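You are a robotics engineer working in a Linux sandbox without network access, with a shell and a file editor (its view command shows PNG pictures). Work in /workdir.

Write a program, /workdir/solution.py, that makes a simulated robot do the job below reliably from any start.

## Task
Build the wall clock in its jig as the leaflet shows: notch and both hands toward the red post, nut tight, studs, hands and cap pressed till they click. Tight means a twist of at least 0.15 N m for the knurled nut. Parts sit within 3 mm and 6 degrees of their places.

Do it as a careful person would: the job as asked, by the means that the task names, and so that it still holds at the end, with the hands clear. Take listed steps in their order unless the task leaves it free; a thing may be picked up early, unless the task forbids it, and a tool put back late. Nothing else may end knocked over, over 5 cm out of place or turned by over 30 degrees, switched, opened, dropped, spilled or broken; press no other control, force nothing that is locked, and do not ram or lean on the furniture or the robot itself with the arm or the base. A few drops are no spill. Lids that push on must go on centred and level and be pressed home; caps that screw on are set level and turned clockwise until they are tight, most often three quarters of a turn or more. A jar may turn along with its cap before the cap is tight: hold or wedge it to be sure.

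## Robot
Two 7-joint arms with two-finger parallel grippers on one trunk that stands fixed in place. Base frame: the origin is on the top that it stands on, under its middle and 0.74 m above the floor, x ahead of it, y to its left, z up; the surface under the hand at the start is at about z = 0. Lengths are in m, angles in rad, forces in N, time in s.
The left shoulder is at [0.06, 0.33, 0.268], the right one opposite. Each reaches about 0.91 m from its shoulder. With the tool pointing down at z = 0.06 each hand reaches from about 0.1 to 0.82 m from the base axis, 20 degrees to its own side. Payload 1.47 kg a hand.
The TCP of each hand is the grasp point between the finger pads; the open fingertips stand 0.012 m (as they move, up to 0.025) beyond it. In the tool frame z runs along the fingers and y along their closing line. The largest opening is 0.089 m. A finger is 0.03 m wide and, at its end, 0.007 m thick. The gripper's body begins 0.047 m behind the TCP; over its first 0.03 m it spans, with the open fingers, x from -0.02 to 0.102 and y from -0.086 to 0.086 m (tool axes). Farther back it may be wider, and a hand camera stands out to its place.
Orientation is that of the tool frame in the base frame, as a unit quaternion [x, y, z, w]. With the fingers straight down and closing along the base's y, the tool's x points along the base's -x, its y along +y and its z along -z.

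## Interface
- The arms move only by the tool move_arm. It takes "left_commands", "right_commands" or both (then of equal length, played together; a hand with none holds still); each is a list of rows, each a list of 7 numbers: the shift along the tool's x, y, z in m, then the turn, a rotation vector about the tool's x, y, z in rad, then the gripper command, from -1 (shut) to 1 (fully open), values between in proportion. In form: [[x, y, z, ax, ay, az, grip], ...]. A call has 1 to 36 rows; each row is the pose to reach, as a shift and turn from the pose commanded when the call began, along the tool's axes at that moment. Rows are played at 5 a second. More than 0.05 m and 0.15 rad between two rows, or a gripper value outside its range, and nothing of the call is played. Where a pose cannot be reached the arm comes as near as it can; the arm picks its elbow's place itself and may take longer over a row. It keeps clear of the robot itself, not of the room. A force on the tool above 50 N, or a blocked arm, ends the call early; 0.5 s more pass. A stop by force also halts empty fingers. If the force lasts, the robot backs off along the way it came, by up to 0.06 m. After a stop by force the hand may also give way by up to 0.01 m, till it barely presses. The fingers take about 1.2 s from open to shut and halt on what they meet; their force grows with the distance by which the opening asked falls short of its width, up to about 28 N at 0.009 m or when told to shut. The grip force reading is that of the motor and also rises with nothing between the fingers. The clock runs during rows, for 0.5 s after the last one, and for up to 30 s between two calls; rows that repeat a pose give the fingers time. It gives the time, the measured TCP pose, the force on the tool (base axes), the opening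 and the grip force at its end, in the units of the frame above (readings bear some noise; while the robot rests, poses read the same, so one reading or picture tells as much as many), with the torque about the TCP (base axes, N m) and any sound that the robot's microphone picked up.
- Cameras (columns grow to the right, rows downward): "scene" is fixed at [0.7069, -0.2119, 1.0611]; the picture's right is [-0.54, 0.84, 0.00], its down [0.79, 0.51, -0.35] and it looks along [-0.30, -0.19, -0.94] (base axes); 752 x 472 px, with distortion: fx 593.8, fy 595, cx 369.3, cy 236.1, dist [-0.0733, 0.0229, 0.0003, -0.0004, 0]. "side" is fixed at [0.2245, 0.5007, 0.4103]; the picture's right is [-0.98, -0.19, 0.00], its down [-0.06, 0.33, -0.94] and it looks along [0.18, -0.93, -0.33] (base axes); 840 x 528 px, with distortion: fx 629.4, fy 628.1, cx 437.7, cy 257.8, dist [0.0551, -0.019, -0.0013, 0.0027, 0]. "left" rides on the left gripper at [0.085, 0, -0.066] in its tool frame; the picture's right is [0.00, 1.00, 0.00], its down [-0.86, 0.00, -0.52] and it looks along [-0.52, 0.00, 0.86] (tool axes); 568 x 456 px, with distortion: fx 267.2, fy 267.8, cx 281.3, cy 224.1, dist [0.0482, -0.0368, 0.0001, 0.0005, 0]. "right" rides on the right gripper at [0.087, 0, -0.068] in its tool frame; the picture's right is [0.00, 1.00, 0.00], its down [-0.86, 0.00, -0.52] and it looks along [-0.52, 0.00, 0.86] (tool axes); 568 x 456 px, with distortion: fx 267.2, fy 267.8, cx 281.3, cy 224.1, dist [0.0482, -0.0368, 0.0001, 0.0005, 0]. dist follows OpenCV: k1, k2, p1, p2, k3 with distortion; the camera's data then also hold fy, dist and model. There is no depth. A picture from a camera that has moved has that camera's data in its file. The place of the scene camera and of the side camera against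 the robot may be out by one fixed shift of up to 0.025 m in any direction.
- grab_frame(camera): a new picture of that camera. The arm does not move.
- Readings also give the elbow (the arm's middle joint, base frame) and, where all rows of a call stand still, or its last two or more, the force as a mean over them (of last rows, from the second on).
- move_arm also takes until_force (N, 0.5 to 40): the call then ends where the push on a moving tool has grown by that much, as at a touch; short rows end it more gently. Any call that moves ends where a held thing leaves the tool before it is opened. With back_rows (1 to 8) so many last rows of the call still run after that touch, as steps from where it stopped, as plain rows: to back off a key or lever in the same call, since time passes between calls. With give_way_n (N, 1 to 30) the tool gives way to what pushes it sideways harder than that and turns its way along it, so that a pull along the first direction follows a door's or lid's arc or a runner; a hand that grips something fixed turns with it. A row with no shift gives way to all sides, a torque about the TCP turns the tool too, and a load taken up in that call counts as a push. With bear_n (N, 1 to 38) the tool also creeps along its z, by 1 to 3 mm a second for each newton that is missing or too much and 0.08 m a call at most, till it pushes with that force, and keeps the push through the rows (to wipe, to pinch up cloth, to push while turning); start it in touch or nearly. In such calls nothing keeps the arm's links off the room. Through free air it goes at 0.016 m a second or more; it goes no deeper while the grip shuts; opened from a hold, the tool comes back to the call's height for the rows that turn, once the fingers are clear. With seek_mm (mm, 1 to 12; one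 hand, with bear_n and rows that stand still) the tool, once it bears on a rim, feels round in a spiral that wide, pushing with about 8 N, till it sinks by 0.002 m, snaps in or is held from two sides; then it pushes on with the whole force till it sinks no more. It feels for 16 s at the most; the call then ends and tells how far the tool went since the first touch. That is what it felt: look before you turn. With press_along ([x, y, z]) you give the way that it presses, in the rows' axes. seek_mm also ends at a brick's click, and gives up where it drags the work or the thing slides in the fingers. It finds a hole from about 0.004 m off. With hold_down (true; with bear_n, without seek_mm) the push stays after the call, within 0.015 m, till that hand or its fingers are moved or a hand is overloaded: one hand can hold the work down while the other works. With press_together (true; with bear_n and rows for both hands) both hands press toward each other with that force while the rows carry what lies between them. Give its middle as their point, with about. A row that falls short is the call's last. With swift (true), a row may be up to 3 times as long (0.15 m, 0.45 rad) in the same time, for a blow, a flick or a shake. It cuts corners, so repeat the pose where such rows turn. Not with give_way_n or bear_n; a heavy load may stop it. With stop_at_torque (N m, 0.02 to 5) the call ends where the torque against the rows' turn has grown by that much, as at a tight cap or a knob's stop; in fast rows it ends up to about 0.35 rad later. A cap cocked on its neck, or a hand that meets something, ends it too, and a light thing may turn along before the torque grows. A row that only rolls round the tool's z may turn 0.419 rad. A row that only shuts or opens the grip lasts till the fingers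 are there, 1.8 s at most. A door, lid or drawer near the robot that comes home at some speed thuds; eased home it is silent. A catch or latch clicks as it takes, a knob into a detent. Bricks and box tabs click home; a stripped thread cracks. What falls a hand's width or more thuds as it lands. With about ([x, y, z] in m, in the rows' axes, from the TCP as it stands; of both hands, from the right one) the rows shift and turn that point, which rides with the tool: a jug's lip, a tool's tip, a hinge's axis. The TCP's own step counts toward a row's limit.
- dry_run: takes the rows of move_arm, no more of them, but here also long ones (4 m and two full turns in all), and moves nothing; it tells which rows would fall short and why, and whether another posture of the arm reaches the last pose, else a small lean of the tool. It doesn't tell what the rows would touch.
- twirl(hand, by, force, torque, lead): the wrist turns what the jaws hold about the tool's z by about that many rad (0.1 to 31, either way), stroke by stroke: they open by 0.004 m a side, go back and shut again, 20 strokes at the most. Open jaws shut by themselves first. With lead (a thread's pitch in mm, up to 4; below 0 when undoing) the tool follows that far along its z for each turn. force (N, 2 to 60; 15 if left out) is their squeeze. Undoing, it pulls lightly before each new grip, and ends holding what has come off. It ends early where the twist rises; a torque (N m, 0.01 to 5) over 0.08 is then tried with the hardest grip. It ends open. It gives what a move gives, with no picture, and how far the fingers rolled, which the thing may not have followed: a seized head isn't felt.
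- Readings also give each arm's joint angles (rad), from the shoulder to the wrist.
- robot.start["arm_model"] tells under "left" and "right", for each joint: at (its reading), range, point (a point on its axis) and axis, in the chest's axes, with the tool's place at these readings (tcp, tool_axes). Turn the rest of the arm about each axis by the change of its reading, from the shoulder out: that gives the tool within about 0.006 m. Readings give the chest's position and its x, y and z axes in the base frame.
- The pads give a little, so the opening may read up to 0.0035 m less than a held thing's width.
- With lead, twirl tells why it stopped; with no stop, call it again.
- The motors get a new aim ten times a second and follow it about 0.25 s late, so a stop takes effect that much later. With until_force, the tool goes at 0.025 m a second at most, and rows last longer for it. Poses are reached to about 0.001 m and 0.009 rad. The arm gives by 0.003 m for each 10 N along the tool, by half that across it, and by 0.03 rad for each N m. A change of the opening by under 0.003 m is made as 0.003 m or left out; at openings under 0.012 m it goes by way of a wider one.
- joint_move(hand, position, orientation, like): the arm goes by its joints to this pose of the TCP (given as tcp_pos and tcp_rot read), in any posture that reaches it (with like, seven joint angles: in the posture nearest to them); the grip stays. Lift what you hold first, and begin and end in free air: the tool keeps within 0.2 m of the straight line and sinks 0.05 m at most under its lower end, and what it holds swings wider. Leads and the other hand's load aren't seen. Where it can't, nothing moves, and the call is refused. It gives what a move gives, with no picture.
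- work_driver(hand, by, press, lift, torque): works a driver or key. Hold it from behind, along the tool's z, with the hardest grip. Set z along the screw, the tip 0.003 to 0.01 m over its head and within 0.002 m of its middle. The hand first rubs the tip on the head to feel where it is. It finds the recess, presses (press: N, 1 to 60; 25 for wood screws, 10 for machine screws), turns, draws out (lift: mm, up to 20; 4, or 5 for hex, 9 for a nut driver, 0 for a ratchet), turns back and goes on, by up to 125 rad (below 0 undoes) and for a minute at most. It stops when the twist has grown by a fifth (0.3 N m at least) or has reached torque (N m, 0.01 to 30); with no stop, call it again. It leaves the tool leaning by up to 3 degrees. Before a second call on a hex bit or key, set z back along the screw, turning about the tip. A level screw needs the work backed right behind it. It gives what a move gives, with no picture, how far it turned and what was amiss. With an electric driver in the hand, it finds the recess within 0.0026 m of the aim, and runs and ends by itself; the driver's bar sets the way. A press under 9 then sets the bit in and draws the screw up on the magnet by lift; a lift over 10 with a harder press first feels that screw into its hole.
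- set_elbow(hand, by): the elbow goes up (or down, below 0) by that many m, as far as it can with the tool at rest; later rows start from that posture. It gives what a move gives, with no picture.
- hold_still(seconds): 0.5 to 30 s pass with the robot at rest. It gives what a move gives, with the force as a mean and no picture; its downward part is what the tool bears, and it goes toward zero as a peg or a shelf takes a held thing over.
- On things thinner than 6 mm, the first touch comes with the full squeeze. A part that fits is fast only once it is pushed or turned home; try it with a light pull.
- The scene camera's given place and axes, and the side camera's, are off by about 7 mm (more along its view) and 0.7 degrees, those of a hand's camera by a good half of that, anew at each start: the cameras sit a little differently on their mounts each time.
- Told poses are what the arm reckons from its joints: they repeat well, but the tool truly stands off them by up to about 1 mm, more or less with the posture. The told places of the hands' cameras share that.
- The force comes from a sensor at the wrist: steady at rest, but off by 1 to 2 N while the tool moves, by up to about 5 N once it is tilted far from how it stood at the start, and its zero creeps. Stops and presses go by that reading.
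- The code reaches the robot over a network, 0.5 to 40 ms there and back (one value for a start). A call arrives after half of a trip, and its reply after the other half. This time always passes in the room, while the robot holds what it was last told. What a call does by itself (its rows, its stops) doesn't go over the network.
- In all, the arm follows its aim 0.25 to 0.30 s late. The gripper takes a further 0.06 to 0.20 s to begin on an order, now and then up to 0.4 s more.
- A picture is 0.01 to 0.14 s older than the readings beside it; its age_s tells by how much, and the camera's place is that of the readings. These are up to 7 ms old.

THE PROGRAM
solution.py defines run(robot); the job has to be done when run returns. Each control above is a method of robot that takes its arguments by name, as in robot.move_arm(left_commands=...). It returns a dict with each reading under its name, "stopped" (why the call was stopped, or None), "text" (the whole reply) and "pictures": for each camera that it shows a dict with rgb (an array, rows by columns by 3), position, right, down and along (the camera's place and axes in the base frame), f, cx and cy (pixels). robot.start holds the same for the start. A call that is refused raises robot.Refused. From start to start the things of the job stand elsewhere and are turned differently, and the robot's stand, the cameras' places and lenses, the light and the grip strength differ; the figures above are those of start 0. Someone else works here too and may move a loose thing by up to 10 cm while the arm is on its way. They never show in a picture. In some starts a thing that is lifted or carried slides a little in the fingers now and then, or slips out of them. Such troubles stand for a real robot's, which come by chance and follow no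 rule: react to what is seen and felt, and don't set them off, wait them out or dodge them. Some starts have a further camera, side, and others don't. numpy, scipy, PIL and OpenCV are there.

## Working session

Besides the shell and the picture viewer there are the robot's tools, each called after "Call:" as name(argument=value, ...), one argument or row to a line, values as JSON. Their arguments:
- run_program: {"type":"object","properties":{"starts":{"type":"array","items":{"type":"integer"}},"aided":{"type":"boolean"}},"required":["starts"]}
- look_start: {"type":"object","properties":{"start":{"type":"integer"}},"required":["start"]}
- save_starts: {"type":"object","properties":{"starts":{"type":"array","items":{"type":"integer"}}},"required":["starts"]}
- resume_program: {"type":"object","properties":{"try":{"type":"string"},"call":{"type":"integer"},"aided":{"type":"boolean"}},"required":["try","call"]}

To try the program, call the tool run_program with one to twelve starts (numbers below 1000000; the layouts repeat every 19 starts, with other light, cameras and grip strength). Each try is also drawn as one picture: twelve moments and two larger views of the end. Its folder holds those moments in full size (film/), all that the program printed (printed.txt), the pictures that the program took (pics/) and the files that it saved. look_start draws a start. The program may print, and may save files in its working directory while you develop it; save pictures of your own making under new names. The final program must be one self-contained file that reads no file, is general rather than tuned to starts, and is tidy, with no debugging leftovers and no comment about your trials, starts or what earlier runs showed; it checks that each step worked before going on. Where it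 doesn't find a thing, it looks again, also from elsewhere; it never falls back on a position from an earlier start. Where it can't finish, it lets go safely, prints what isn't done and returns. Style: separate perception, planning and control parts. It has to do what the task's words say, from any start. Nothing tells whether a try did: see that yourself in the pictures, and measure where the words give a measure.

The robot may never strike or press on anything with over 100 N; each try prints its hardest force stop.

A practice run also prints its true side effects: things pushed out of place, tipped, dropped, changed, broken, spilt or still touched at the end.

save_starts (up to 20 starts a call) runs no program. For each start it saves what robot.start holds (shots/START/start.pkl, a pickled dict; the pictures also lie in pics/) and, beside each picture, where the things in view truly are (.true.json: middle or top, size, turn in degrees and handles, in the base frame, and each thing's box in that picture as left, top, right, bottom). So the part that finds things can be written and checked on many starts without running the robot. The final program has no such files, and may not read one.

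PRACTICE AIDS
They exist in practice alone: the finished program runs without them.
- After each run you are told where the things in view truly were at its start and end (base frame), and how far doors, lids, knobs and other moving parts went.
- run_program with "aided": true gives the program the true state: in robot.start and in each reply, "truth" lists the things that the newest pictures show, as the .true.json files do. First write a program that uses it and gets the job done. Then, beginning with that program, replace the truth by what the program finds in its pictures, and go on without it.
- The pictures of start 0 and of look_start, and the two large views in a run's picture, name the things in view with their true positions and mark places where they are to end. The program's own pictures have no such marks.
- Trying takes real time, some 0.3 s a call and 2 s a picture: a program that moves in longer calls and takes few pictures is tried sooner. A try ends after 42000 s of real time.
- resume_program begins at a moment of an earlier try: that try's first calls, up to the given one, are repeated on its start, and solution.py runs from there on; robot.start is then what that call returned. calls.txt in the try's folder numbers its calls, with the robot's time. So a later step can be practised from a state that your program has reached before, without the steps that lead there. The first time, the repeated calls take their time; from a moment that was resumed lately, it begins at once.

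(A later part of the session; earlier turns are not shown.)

View /workdir/view/a.png

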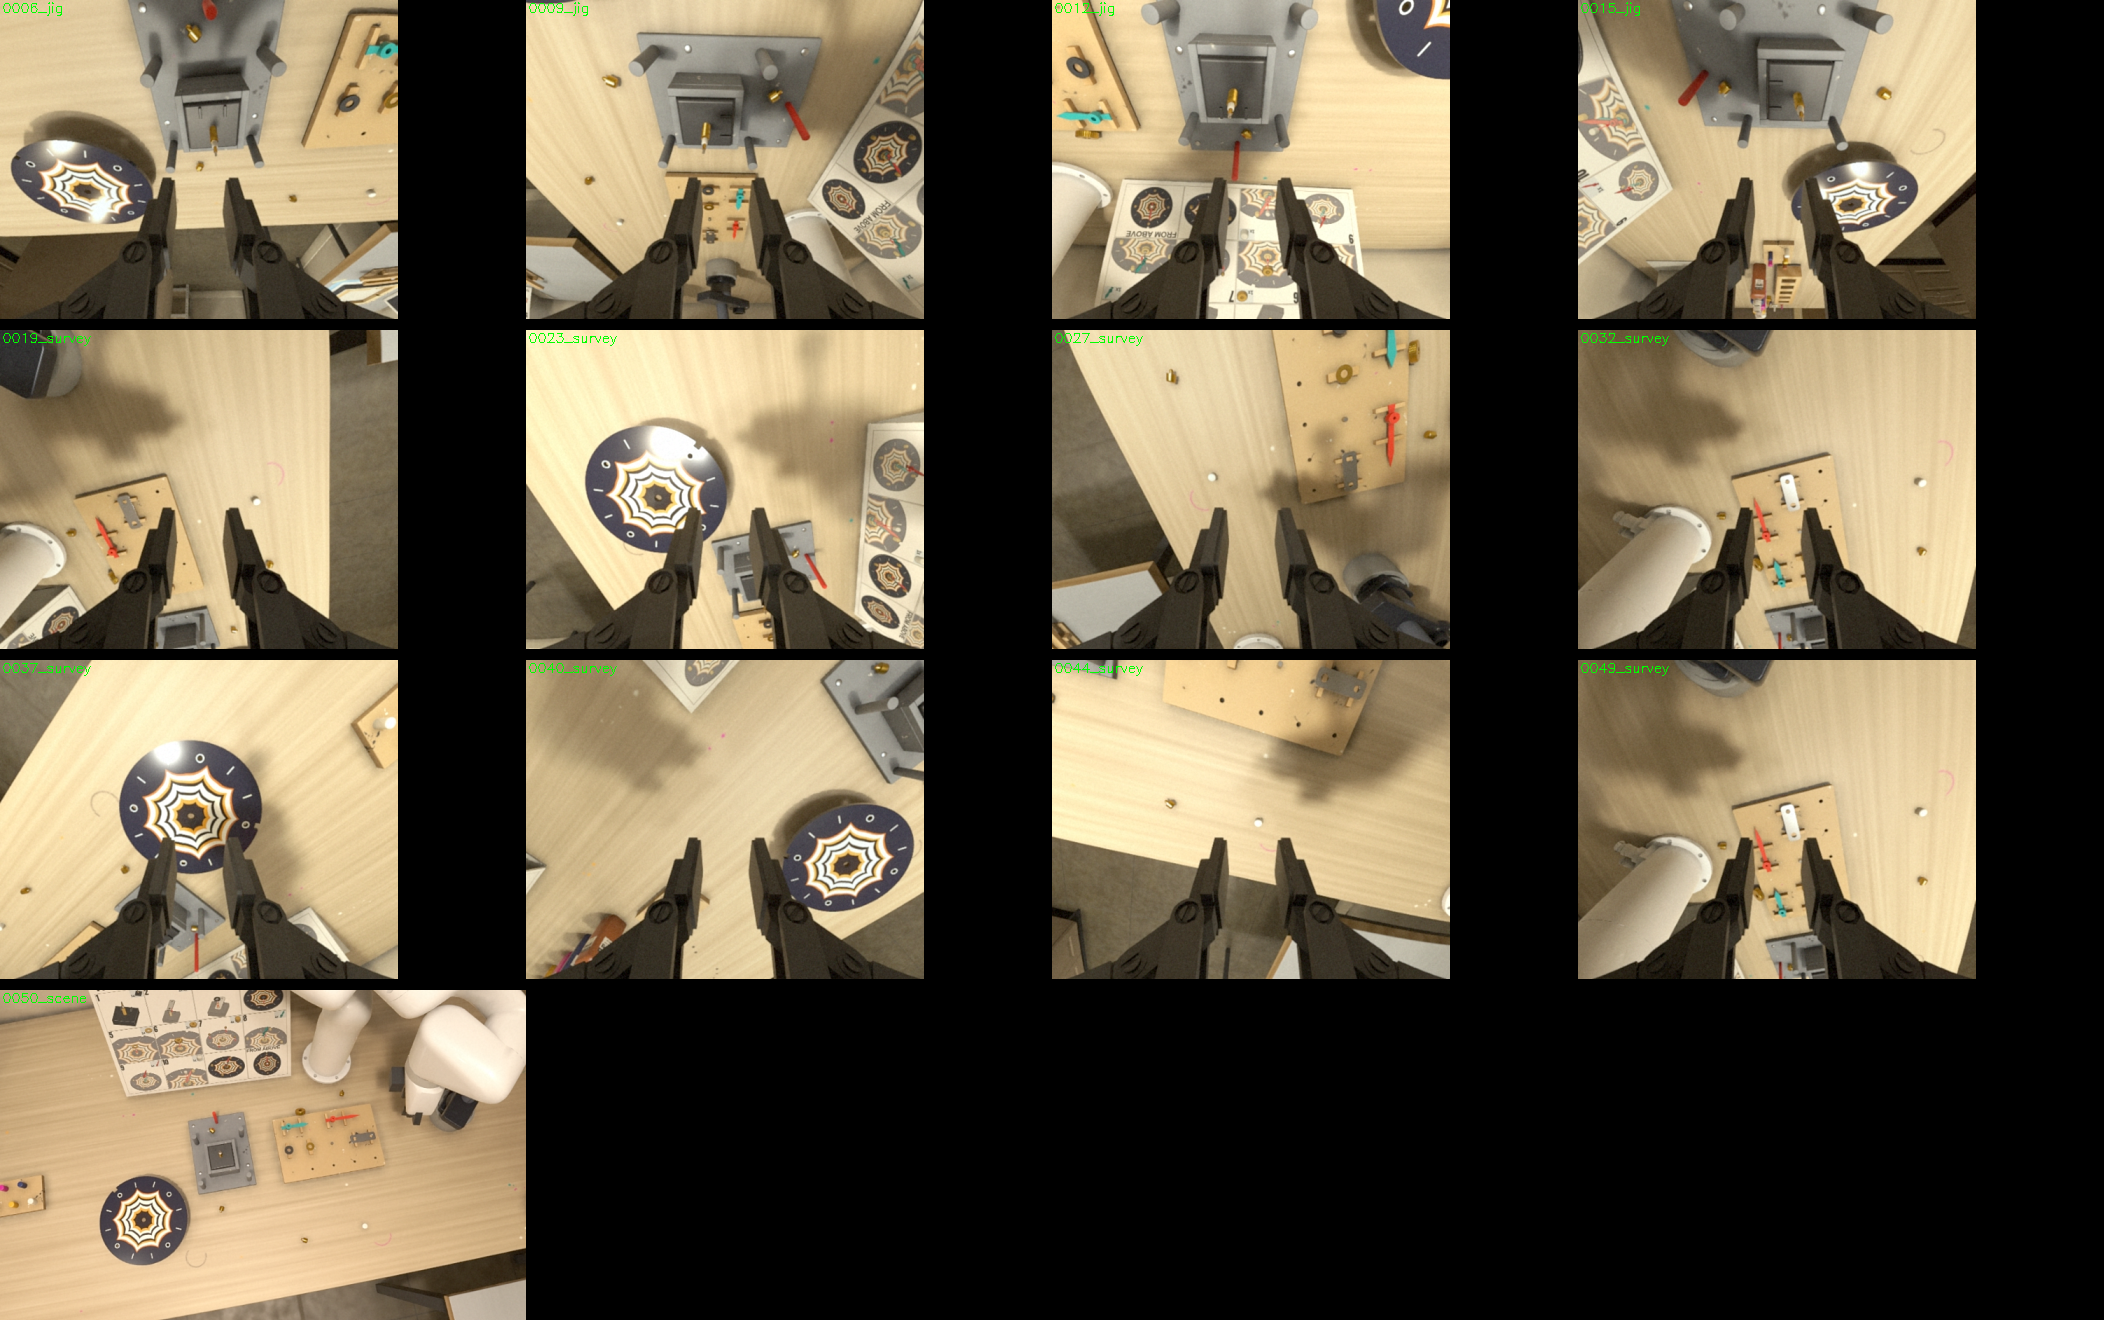

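Call:
run_program(
  starts=[1,2,7,8,10,13,14,15,18,25],
)

```text
start 1: the program ran to its end; ended at 77 s after 54 calls; force stops 0; side effects: none; picture: runs/022_start1/film.png
truly, at the start (base frame, m): steel hanger middle [0.229, -0.164, 0.023], turned 42.0 degrees; rubber washer middle [0.352, -0.3, 0.024], turned 132.0 degrees; poured clock face middle [0.731, -0.55, 0.043], turned 132.0 degrees; brass washer middle [0.317, -0.261, 0.023], turned 132.0 degrees; knurled nut middle [0.403, -0.488, 0.005], turned -80.0 degrees; hour stud middle [0.566, -0.3, 0.006], turned -127.0 degrees; hour stud middle [0.283, -0.004, 0.006], turned 178.0 degrees; hour stud middle [0.381, -0.38, 0.006], turned 47.0 degrees; hour stud middle [0.291, -0.107, 0.008], turned 39.0 degrees; short hour hand middle [0.292, -0.318, 0.026], turned 42.0 degrees; long minute hand middle [0.211, -0.229, 0.026], turned 42.0 degrees; white cap middle [0.56, -0.501, 0.006], turned -92.0 degrees; clock movement middle [0.499, -0.392, 0.075], turned 135.0 degrees; leaflet middle [0.332, -0.659, 0.133], turned 137.0 degrees; parts board middle [0.281, -0.229, 0.011], turned 132.0 degrees
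truly, at the end (base frame, m): steel hanger middle [0.229, -0.164, 0.023], turned 42.0 degrees; rubber washer middle [0.352, -0.3, 0.024], turned 132.0 degrees; poured clock face middle [0.731, -0.55, 0.043], turned 132.0 degrees; brass washer middle [0.317, -0.261, 0.023], turned 132.0 degrees; knurled nut middle [0.403, -0.488, 0.005], turned -80.0 degrees; hour stud middle [0.566, -0.3, 0.006], turned -127.0 degrees; hour stud middle [0.283, -0.004, 0.006], turned 178.0 degrees; hour stud middle [0.381, -0.38, 0.006], turned 47.0 degrees; hour stud middle [0.291, -0.107, 0.008], turned 39.0 degrees; short hour hand middle [0.292, -0.318, 0.026], turned 42.0 degrees; long minute hand middle [0.211, -0.229, 0.026], turned 42.0 degrees; white cap middle [0.56, -0.501, 0.006], turned -92.0 degrees; parts board middle [0.281, -0.229, 0.011], turned 132.0 degrees

start 2: the program ran to its end; ended at 94 s after 66 calls; force stops 0; side effects: none; picture: runs/022_start2/film.png
truly, at the start (base frame, m): steel hanger middle [0.134, 0.032, 0.023], turned 132.0 degrees; rubber washer middle [0.269, 0.155, 0.024], turned -138.0 degrees; poured clock face middle [0.401, 0.435, 0.043], turned -130.0 degrees; brass washer middle [0.231, 0.12, 0.023], turned -138.0 degrees; knurled nut middle [0.258, 0.331, 0.005], turned -144.0 degrees; hour stud middle [0.424, 0.337, 0.006], turned 133.0 degrees; hour stud middle [0.366, 0.06, 0.006], turned 159.0 degrees; hour stud middle [0.184, -0.103, 0.006], turned 81.0 degrees; hour stud middle [0.177, 0.287, 0.006], turned 67.0 degrees; short hour hand middle [0.288, 0.096, 0.026], turned 132.0 degrees; long minute hand middle [0.199, 0.015, 0.026], turned 132.0 degrees; white cap middle [0.458, 0.296, 0.006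], turned 39.0 degrees; leaflet middle [0.567, 0.049, 0.133], turned -136.0 degrees; drying stand middle [0.401, 0.435, 0.02], turned -130.0 degrees; clock movement middle [0.357, 0.251, 0.075], turned -135.0 degrees
truly, at the end (base frame, m): steel hanger middle [0.134, 0.032, 0.023], turned 132.0 degrees; rubber washer middle [0.269, 0.155, 0.024], turned -138.0 degrees; poured clock face middle [0.401, 0.435, 0.043], turned -130.0 degrees; brass washer middle [0.231, 0.12, 0.023], turned -138.0 degrees; knurled nut middle [0.258, 0.331, 0.005], turned -144.0 degrees; hour stud middle [0.424, 0.337, 0.006], turned 133.0 degrees; hour stud middle [0.366, 0.06, 0.006], turned 159.0 degrees; hour stud middle [0.184, -0.103, 0.006], turned 81.0 degrees; hour stud middle [0.177, 0.287, 0.006], turned 67.0 degrees; short hour hand middle [0.288, 0.096, 0.026], turned 132.0 degrees; long minute hand middle [0.199, 0.015, 0.026], turned 132.0 degrees; white cap middle [0.458, 0.296, 0.006], turned 39.0 degrees; drying stand middle [0.401, 0.435, 0.02], turned -130.0 degrees; white tip cap middle [0.664, 0.59, 0.025], turned -135.0 degrees; gold tip cap middle [0.697, 0.623, 0.025], turned -135.0 degrees; clock movement middle [0.357, 0.251, 0.075], turned -135.0 degrees

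start 7: the program ran to its end; ended at 78 s after 56 calls; force stops 0; side effects: none; picture: runs/022_start7/film.png
truly, at the start (base frame, m): steel hanger middle [0.205, 0.104, 0.023], turned 135.0 degrees; rubber washer middle [0.335, 0.232, 0.024], turned -135.0 degrees; poured clock face middle [0.505, 0.538, 0.043], turned -166.0 degrees; brass washer middle [0.298, 0.196, 0.023], turned -135.0 degrees; knurled nut middle [0.26, -0.014, 0.005], turned -105.0 degrees; hour stud middle [0.131, 0.217, 0.006], turned 160.0 degrees; hour stud middle [0.372, 0.307, 0.016], turned -104.0 degrees; hour stud middle [0.072, 0.043, 0.006], turned -67.0 degrees; hour stud middle [0.069, 0.088, 0.006], turned -66.0 degrees; short hour hand middle [0.357, 0.173, 0.026], turned 135.0 degrees; long minute hand middle [0.271, 0.089, 0.026], turned 135.0 degrees; white cap middle [0.28, 0.349, 0.006], turned -16.0 degrees; clock movement middle [0.428, 0.322, 0.075], turned -135.0 degrees; leaflet middle [0.613, 0.092, 0.133], turned -141.0 degrees; parts board middle [0.268, 0.158, 0.011], turned -135.0 degrees
truly, at the end (base frame, m): steel hanger middle [0.205, 0.104, 0.023], turned 135.0 degrees; rubber washer middle [0.335, 0.232, 0.024], turned -135.0 degrees; poured clock face middle [0.505, 0.538, 0.043], turned -166.0 degrees; brass washer middle [0.298, 0.196, 0.023], turned -135.0 degrees; knurled nut middle [0.26, -0.014, 0.005], turned -105.0 degrees; hour stud middle [0.131, 0.217, 0.006], turned 160.0 degrees; hour stud middle [0.372, 0.307, 0.016], turned -104.0 degrees; hour stud middle [0.072, 0.043, 0.006], turned -67.0 degrees; hour stud middle [0.069, 0.088, 0.006], turned -66.0 degrees; short hour hand middle [0.357, 0.173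, 0.026], turned 135.0 degrees; long minute hand middle [0.271, 0.089, 0.026], turned 135.0 degrees; white cap middle [0.28, 0.349, 0.006], turned -16.0 degrees; parts board middle [0.268, 0.158, 0.011], turned -135.0 degrees

start 8: the program ran to its end; ended at 76 s after 56 calls; force stops 0; side effects: none; picture: runs/022_start8/film.png
truly, at the start (base frame, m): steel hanger middle [0.247, -0.15, 0.023], turned 44.0 degrees; rubber washer middle [0.374, -0.282, 0.024], turned 134.0 degrees; poured clock face middle [0.705, -0.591, 0.043], turned 164.0 degrees; brass washer middle [0.338, -0.245, 0.023], turned 134.0 degrees; knurled nut middle [0.386, -0.487, 0.005], turned -50.0 degrees; hour stud middle [0.33, -0.008, 0.006], turned -160.0 degrees; hour stud middle [0.55, -0.127, 0.006], turned 176.0 degrees; hour stud middle [0.464, -0.273, 0.006], turned -153.0 degrees; hour stud middle [0.315, -0.444, 0.006], turned 32.0 degrees; short hour hand middle [0.315, -0.302, 0.026], turned 44.0 degrees; long minute hand middle [0.232, -0.216, 0.026], turned 44.0 degrees; white cap middle [0.292, -0.198, 0.02], turned -23.0 degrees; clock movement middle [0.499, -0.392, 0.075], turned 135.0 degrees; leaflet middle [0.232, -0.573, 0.133], turned 132.0 degrees; parts board middle [0.301, -0.213, 0.011], turned 134.0 degrees; drying stand middle [0.705, -0.591, 0.02], turned 164.0 degrees
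truly, at the end (base frame, m): steel hanger middle [0.247, -0.15, 0.023], turned 44.0 degrees; rubber washer middle [0.374, -0.282, 0.024], turned 134.0 degrees; poured clock face middle [0.705, -0.591, 0.043], turned 164.0 degrees; brass washer middle [0.338, -0.245, 0.023], turned 134.0 degrees; knurled nut middle [0.386, -0.487, 0.005], turned -50.0 degrees; hour stud middle [0.33, -0.008, 0.006], turned -160.0 degrees; hour stud middle [0.55, -0.127, 0.006], turned 176.0 degrees; hour stud middle [0.464, -0.273, 0.006], turned -153.0 degrees; hour stud middle [0.315, -0.444, 0.006], turned 32.0 degrees; short hour hand middle [0.315, -0.302, 0.026], turned 44.0 degrees; long minute hand middle [0.232, -0.216, 0.026], turned 44.0 degrees; white cap middle [0.292, -0.198, 0.02], turned -23.0 degrees; leaflet middle [0.232, -0.573, 0.133], turned 132.0 degrees; clock movement middle [0.499, -0.392, 0.075], turned 135.0 degrees; parts board middle [0.301, -0.213, 0.011], turned 134.0 degrees

start 10: the program ran to its end; ended at 77 s after 56 calls; force stops 0; side effects: none; picture: runs/022_start10/film.png
truly, at the start (base frame, m): steel hanger middle [0.297, -0.101, 0.023], turned 19.0 degrees; rubber washer middle [0.357, -0.274, 0.024], turned 109.0 degrees; poured clock face middle [0.697, -0.592, 0.043], turned 160.0 degrees; brass washer middle [0.34, -0.225, 0.023], turned 109.0 degrees; knurled nut middle [0.575, -0.333, 0.005], turned -109.0 degrees; hour stud middle [0.52, -0.472, 0.016], turned 61.0 degrees; hour stud middle [0.536, -0.408, 0.016], turned 153.0 degrees; hour stud middle [0.231, -0.309, 0.006], turned -144.0 degrees; hour stud middle [0.521, -0.257, 0.006], turned -173.0 degrees; short hour hand middle [0.295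, -0.268, 0.026], turned 19.0 degrees; long minute hand middle [0.255, -0.154, 0.026], turned 19.0 degrees; white cap middle [0.568, -0.472, 0.006], turned 41.0 degrees; leaflet middle [0.277, -0.676, 0.133], turned 148.0 degrees; clock movement middle [0.463, -0.428, 0.075], turned 135.0 degrees; parts board middle [0.32, -0.181, 0.011], turned 109.0 degrees
truly, at the end (base frame, m): steel hanger middle [0.297, -0.101, 0.023], turned 19.0 degrees; rubber washer middle [0.357, -0.274, 0.024], turned 109.0 degrees; poured clock face middle [0.697, -0.592, 0.043], turned 160.0 degrees; brass washer middle [0.34, -0.225, 0.023], turned 109.0 degrees; knurled nut middle [0.575, -0.333, 0.005], turned -109.0 degrees; hour stud middle [0.52, -0.472, 0.016], turned 61.0 degrees; hour stud middle [0.536, -0.408, 0.016], turned 153.0 degrees; hour stud middle [0.231, -0.309, 0.006], turned -144.0 degrees; hour stud middle [0.521, -0.257, 0.006], turned -173.0 degrees; short hour hand middle [0.295, -0.268, 0.026], turned 19.0 degrees; long minute hand middle [0.255, -0.154, 0.026], turned 19.0 degrees; white cap middle [0.568, -0.472, 0.006], turned 41.0 degrees; parts board middle [0.32, -0.181, 0.011], turned 109.0 degrees

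start 13: the program ran to its end; ended at 71 s after 44 calls; force stops 0; side effects: none; picture: runs/022_start13/film.png
truly, at the start (base frame, m): steel hanger middle [0.147, 0.015, 0.023], turned 129.0 degrees; rubber washer middle [0.289, 0.13, 0.024], turned -141.0 degrees; poured clock face middle [0.47, 0.443, 0.043], turned -129.0 degrees; brass washer middle [0.249, 0.097, 0.023], turned -141.0 degrees; knurled nut middle [0.4, 0.213, 0.015], turned 147.0 degrees; hour stud middle [0.297, 0.402, 0.006], turned 173.0 degrees; hour stud middle [0.261, 0.304, 0.006], turned 56.0 degrees; hour stud middle [0.375, 0.125, 0.008], turned -119.0 degrees; hour stud middle [0.106, -0.12, 0.006], turned -22.0 degrees; short hour hand middle [0.305, 0.069, 0.026], turned 129.0 degrees; long minute hand middle [0.211, -0.006, 0.026], turned 129.0 degrees; white cap middle [0.414, 0.256, 0.016], turned -124.0 degrees; leaflet middle [0.549, 0.028, 0.133], turned -132.0 degrees; drying stand middle [0.47, 0.443, 0.02], turned -129.0 degrees; clock movement middle [0.357, 0.251, 0.075], turned -135.0 degrees; parts board middle [0.215, 0.063, 0.011], turned -141.0 degrees
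truly, at the end (base frame, m): steel hanger middle [0.147, 0.015, 0.023], turned 129.0 degrees; rubber washer middle [0.289, 0.13, 0.024], turned -141.0 degrees; poured clock face middle [0.47, 0.443, 0.043], turned -129.0 degrees; brass washer middle [0.249, 0.097, 0.023], turned -141.0 degrees; knurled nut middle [0.4, 0.213, 0.015], turned 147.0 degrees; hour stud middle [0.297, 0.402, 0.006], turned 173.0 degrees; hour stud middle [0.261, 0.304, 0.006], turned 56.0 degrees; hour stud middle [0.375, 0.125, 0.008], turned -119.0 degrees; hour stud middle [0.106, -0.12, 0.006], turned -22.0 degrees; short hour hand middle [0.305, 0.069, 0.026], turned 129.0 degrees; long minute hand middle [0.211, -0.006, 0.026], turned 129.0 degrees; white cap middle [0.414, 0.256, 0.016], turned -124.0 degrees; parts board middle [0.215, 0.063, 0.011], turned -141.0 degrees; clock movement middle [0.357, 0.251, 0.075], turned -135.0 degrees

start 14: the program ran to its end; ended at 53 s after 36 calls; force stops 0; side effects: none; picture: runs/022_start14/film.png
truly, at the start (base frame, m): steel hanger middle [0.252, 0.154, 0.023], turned 135.0 degrees; rubber washer middle [0.382, 0.283, 0.024], turned -135.0 degrees; poured clock face middle [0.7, 0.596, 0.043], turned -137.0 degrees; brass washer middle [0.345, 0.246, 0.023], turned -135.0 degrees; knurled nut middle [0.458, 0.003, 0.005], turned 177.0 degrees; hour stud middle [0.188, 0.319, 0.006], turned -94.0 degrees; hour stud middle [0.199, 0.276, 0.006], turned -21.0 degrees; hour stud middle [0.465, 0.358, 0.016], turned 161.0 degrees; hour stud middle [0.502, 0.166, 0.006], turned 156.0 degrees; short hour hand middle [0.403, 0.224, 0.026], turned 135.0 degrees; long minute hand middle [0.318, 0.139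, 0.026], turned 135.0 degrees; white cap middle [0.53, 0.236, 0.006], turned 6.0 degrees; parts board middle [0.315, 0.209, 0.011], turned -135.0 degrees; clock movement middle [0.498, 0.393, 0.075], turned -135.0 degrees; leaflet middle [0.708, 0.133, 0.133], turned -135.0 degrees
truly, at the end (base frame, m): steel hanger middle [0.252, 0.154, 0.023], turned 135.0 degrees; rubber washer middle [0.382, 0.283, 0.024], turned -135.0 degrees; poured clock face middle [0.7, 0.596, 0.043], turned -137.0 degrees; brass washer middle [0.345, 0.246, 0.023], turned -135.0 degrees; knurled nut middle [0.458, 0.003, 0.005], turned 177.0 degrees; hour stud middle [0.188, 0.319, 0.006], turned -94.0 degrees; hour stud middle [0.199, 0.276, 0.006], turned -21.0 degrees; hour stud middle [0.465, 0.358, 0.016], turned 161.0 degrees; hour stud middle [0.502, 0.166, 0.006], turned 156.0 degrees; short hour hand middle [0.403, 0.224, 0.026], turned 135.0 degrees; long minute hand middle [0.318, 0.139, 0.026], turned 135.0 degrees; white cap middle [0.53, 0.236, 0.006], turned 6.0 degrees; drying stand middle [0.7, 0.595, 0.02], turned -137.0 degrees; clock movement middle [0.498, 0.393, 0.075], turned -135.0 degrees; white tip cap middle [0.806, 0.731, 0.025], turned -135.0 degrees; navy tip cap middle [0.853, 0.717, 0.025], turned -135.0 degrees

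start 15: the program ran to its end; ended at 50 s after 33 calls; force stops 0; side effects: none; picture: runs/022_start15/film.png
truly, at the start (base frame, m): steel hanger middle [0.237, -0.195, 0.023], turned 38.0 degrees; rubber washer middle [0.349, -0.339, 0.024], turned 128.0 degrees; poured clock face middle [0.673, -0.604, 0.043], turned 100.0 degrees; brass washer middle [0.317, -0.298, 0.023], turned 128.0 degrees; knurled nut middle [0.182, -0.339, 0.005], turned -138.0 degrees; hour stud middle [0.432, -0.343, 0.006], turned 112.0 degrees; hour stud middle [0.473, -0.53, 0.006], turned -35.0 degrees; hour stud middle [0.466, -0.08, 0.006], turned 55.0 degrees; hour stud middle [0.527, -0.224, 0.006], turned -79.0 degrees; short hour hand middle [0.288, -0.354, 0.026], turned 38.0 degrees; long minute hand middle [0.214, -0.259, 0.026], turned 38.0 degrees; white cap middle [0.289, -0.276, 0.02], turned 179.0 degrees; clock movement middle [0.463, -0.428, 0.075], turned 135.0 degrees; leaflet middle [0.374, -0.705, 0.133], turned 128.0 degrees; parts board middle [0.284, -0.264, 0.011], turned 128.0 degrees; drying stand middle [0.673, -0.604, 0.02], turned 100.0 degrees
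truly, at the end (base frame, m): steel hanger middle [0.237, -0.195, 0.023], turned 38.0 degrees; rubber washer middle [0.349, -0.339, 0.024], turned 128.0 degrees; poured clock face middle [0.673, -0.604, 0.043], turned 100.0 degrees; brass washer middle [0.317, -0.298, 0.023], turned 128.0 degrees; knurled nut middle [0.182, -0.339, 0.005], turned -138.0 degrees; hour stud middle [0.432, -0.343, 0.006], turned 112.0 degrees; hour stud middle [0.473, -0.53, 0.006], turned -35.0 degrees; hour stud middle [0.466, -0.08, 0.006], turned 55.0 degrees; hour stud middle [0.527, -0.224, 0.006], turned -79.0 degrees; short hour hand middle [0.288, -0.354, 0.026], turned 38.0 degrees; long minute hand middle [0.214, -0.259, 0.026], turned 38.0 degrees; white cap middle [0.289, -0.276, 0.02], turned 179.0 degrees; clock movement middle [0.463, -0.428, 0.075], turned 135.0 degrees; parts board middle [0.284, -0.264, 0.011], turned 128.0 degrees; leaflet middle [0.374, -0.705, 0.133], turned 128.0 degrees; drying stand middle [0.673, -0.604, 0.02], turned 100.0 degrees
EXC

start 18: the program ran to its end; ended at 82 s after 54 calls; force stops 0; side effects: none; picture: runs/022_start18/film.png
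truly, at the start (base frame, m): steel hanger middle [0.278, -0.175, 0.023], turned 47.0 degrees; rubber washer middle [0.412, -0.299, 0.024], turned 137.0 degrees; poured clock face middle [0.678, -0.588, 0.043], turned 140.0 degrees; brass washer middle [0.374, -0.263, 0.023], turned 137.0 degrees; knurled nut middle [0.387, -0.377, 0.012], turned 145.0 degrees; hour stud middle [0.248, -0.074, 0.006], turned 101.0 degrees; hour stud middle [0.653, -0.196, 0.006], turned 4.0 degrees; hour stud middle [0.518, -0.097, 0.006], turned -98.0 degrees; hour stud middle [0.297, -0.349, 0.006], turned 119.0 degrees; short hour hand middle [0.354, -0.323, 0.026], turned 47.0 degrees; long minute hand middle [0.266, -0.241, 0.026], turned 47.0 degrees; white cap middle [0.65, -0.394, 0.006], turned 76.0 degrees; leaflet middle [0.267, -0.604, 0.133], turned 121.0 degrees; clock movement middle [0.534, -0.428, 0.075], turned 135.0 degrees; parts board middle [0.335, -0.235, 0.011], turned 137.0 degrees
truly, at the end (base frame, m): steel hanger middle [0.278, -0.175, 0.023], turned 47.0 degrees; rubber washer middle [0.412, -0.299, 0.024], turned 137.0 degrees; poured clock face middle [0.678, -0.588, 0.043], turned 140.0 degrees; brass washer middle [0.374, -0.263, 0.023], turned 137.0 degrees; knurled nut middle [0.387, -0.377, 0.012], turned 145.0 degrees; hour stud middle [0.248, -0.074, 0.006], turned 101.0 degrees; hour stud middle [0.653, -0.196, 0.006], turned 4.0 degrees; hour stud middle [0.518, -0.097, 0.006], turned -98.0 degrees; hour stud middle [0.297, -0.349, 0.006], turned 119.0 degrees; short hour hand middle [0.354, -0.323, 0.026], turned 47.0 degrees; long minute hand middle [0.266, -0.241, 0.026], turned 47.0 degrees; white cap middle [0.65, -0.394, 0.006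], turned 76.0 degrees; parts board middle [0.335, -0.235, 0.011], turned 137.0 degrees

start 25: the program ran to its end; ended at 59 s after 40 calls; force stops 0; side effects: none; picture: runs/022_start25/film.png
truly, at the start (base frame, m): steel hanger middle [0.263, 0.256, 0.023], turned 135.0 degrees; rubber washer middle [0.392, 0.386, 0.024], turned -135.0 degrees; poured clock face middle [0.692, 0.645, 0.043], turned -164.0 degrees; brass washer middle [0.355, 0.349, 0.023], turned -135.0 degrees; knurled nut middle [0.38, 0.611, 0.005], turned -144.0 degrees; hour stud middle [0.5, 0.283, 0.006], turned 110.0 degrees; hour stud middle [0.156, 0.504, 0.006], turned 134.0 degrees; hour stud middle [0.24, 0.451, 0.006], turned -35.0 degrees; hour stud middle [0.352, 0.043, 0.006], turned 66.0 degrees; short hour hand middle [0.414, 0.327, 0.026], turned 135.0 degrees; long minute hand middle [0.33, 0.242, 0.026], turned 135.0 degrees; white cap middle [0.173, 0.462, 0.006], turned 51.0 degrees; parts board middle [0.325, 0.311, 0.011], turned -135.0 degrees
truly, at the end (base frame, m): steel hanger middle [0.263, 0.256, 0.023], turned 135.0 degrees; rubber washer middle [0.392, 0.386, 0.024], turned -135.0 degrees; poured clock face middle [0.692, 0.645, 0.043], turned -164.0 degrees; brass washer middle [0.355, 0.349, 0.023], turned -135.0 degrees; knurled nut middle [0.38, 0.611, 0.005], turned -144.0 degrees; hour stud middle [0.5, 0.283, 0.006], turned 110.0 degrees; hour stud middle [0.156, 0.504, 0.006], turned 134.0 degrees; hour stud middle [0.24, 0.451, 0.006], turned -35.0 degrees; hour stud middle [0.352, 0.043, 0.006], turned 66.0 degrees; short hour hand middle [0.414, 0.327, 0.026], turned 135.0 degrees; long minute hand middle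 [0.33, 0.242, 0.026], turned 135.0 degrees; white cap middle [0.173, 0.462, 0.006], turned 51.0 degrees; drying stand middle [0.692, 0.645, 0.02], turned -164.0 degrees; clock movement middle [0.498, 0.463, 0.075], turned -135.0 degrees; white tip cap middle [0.806, 0.802, 0.025], turned -135.0 degrees; navy tip cap middle [0.853, 0.787, 0.025], turned -135.0 degrees
```

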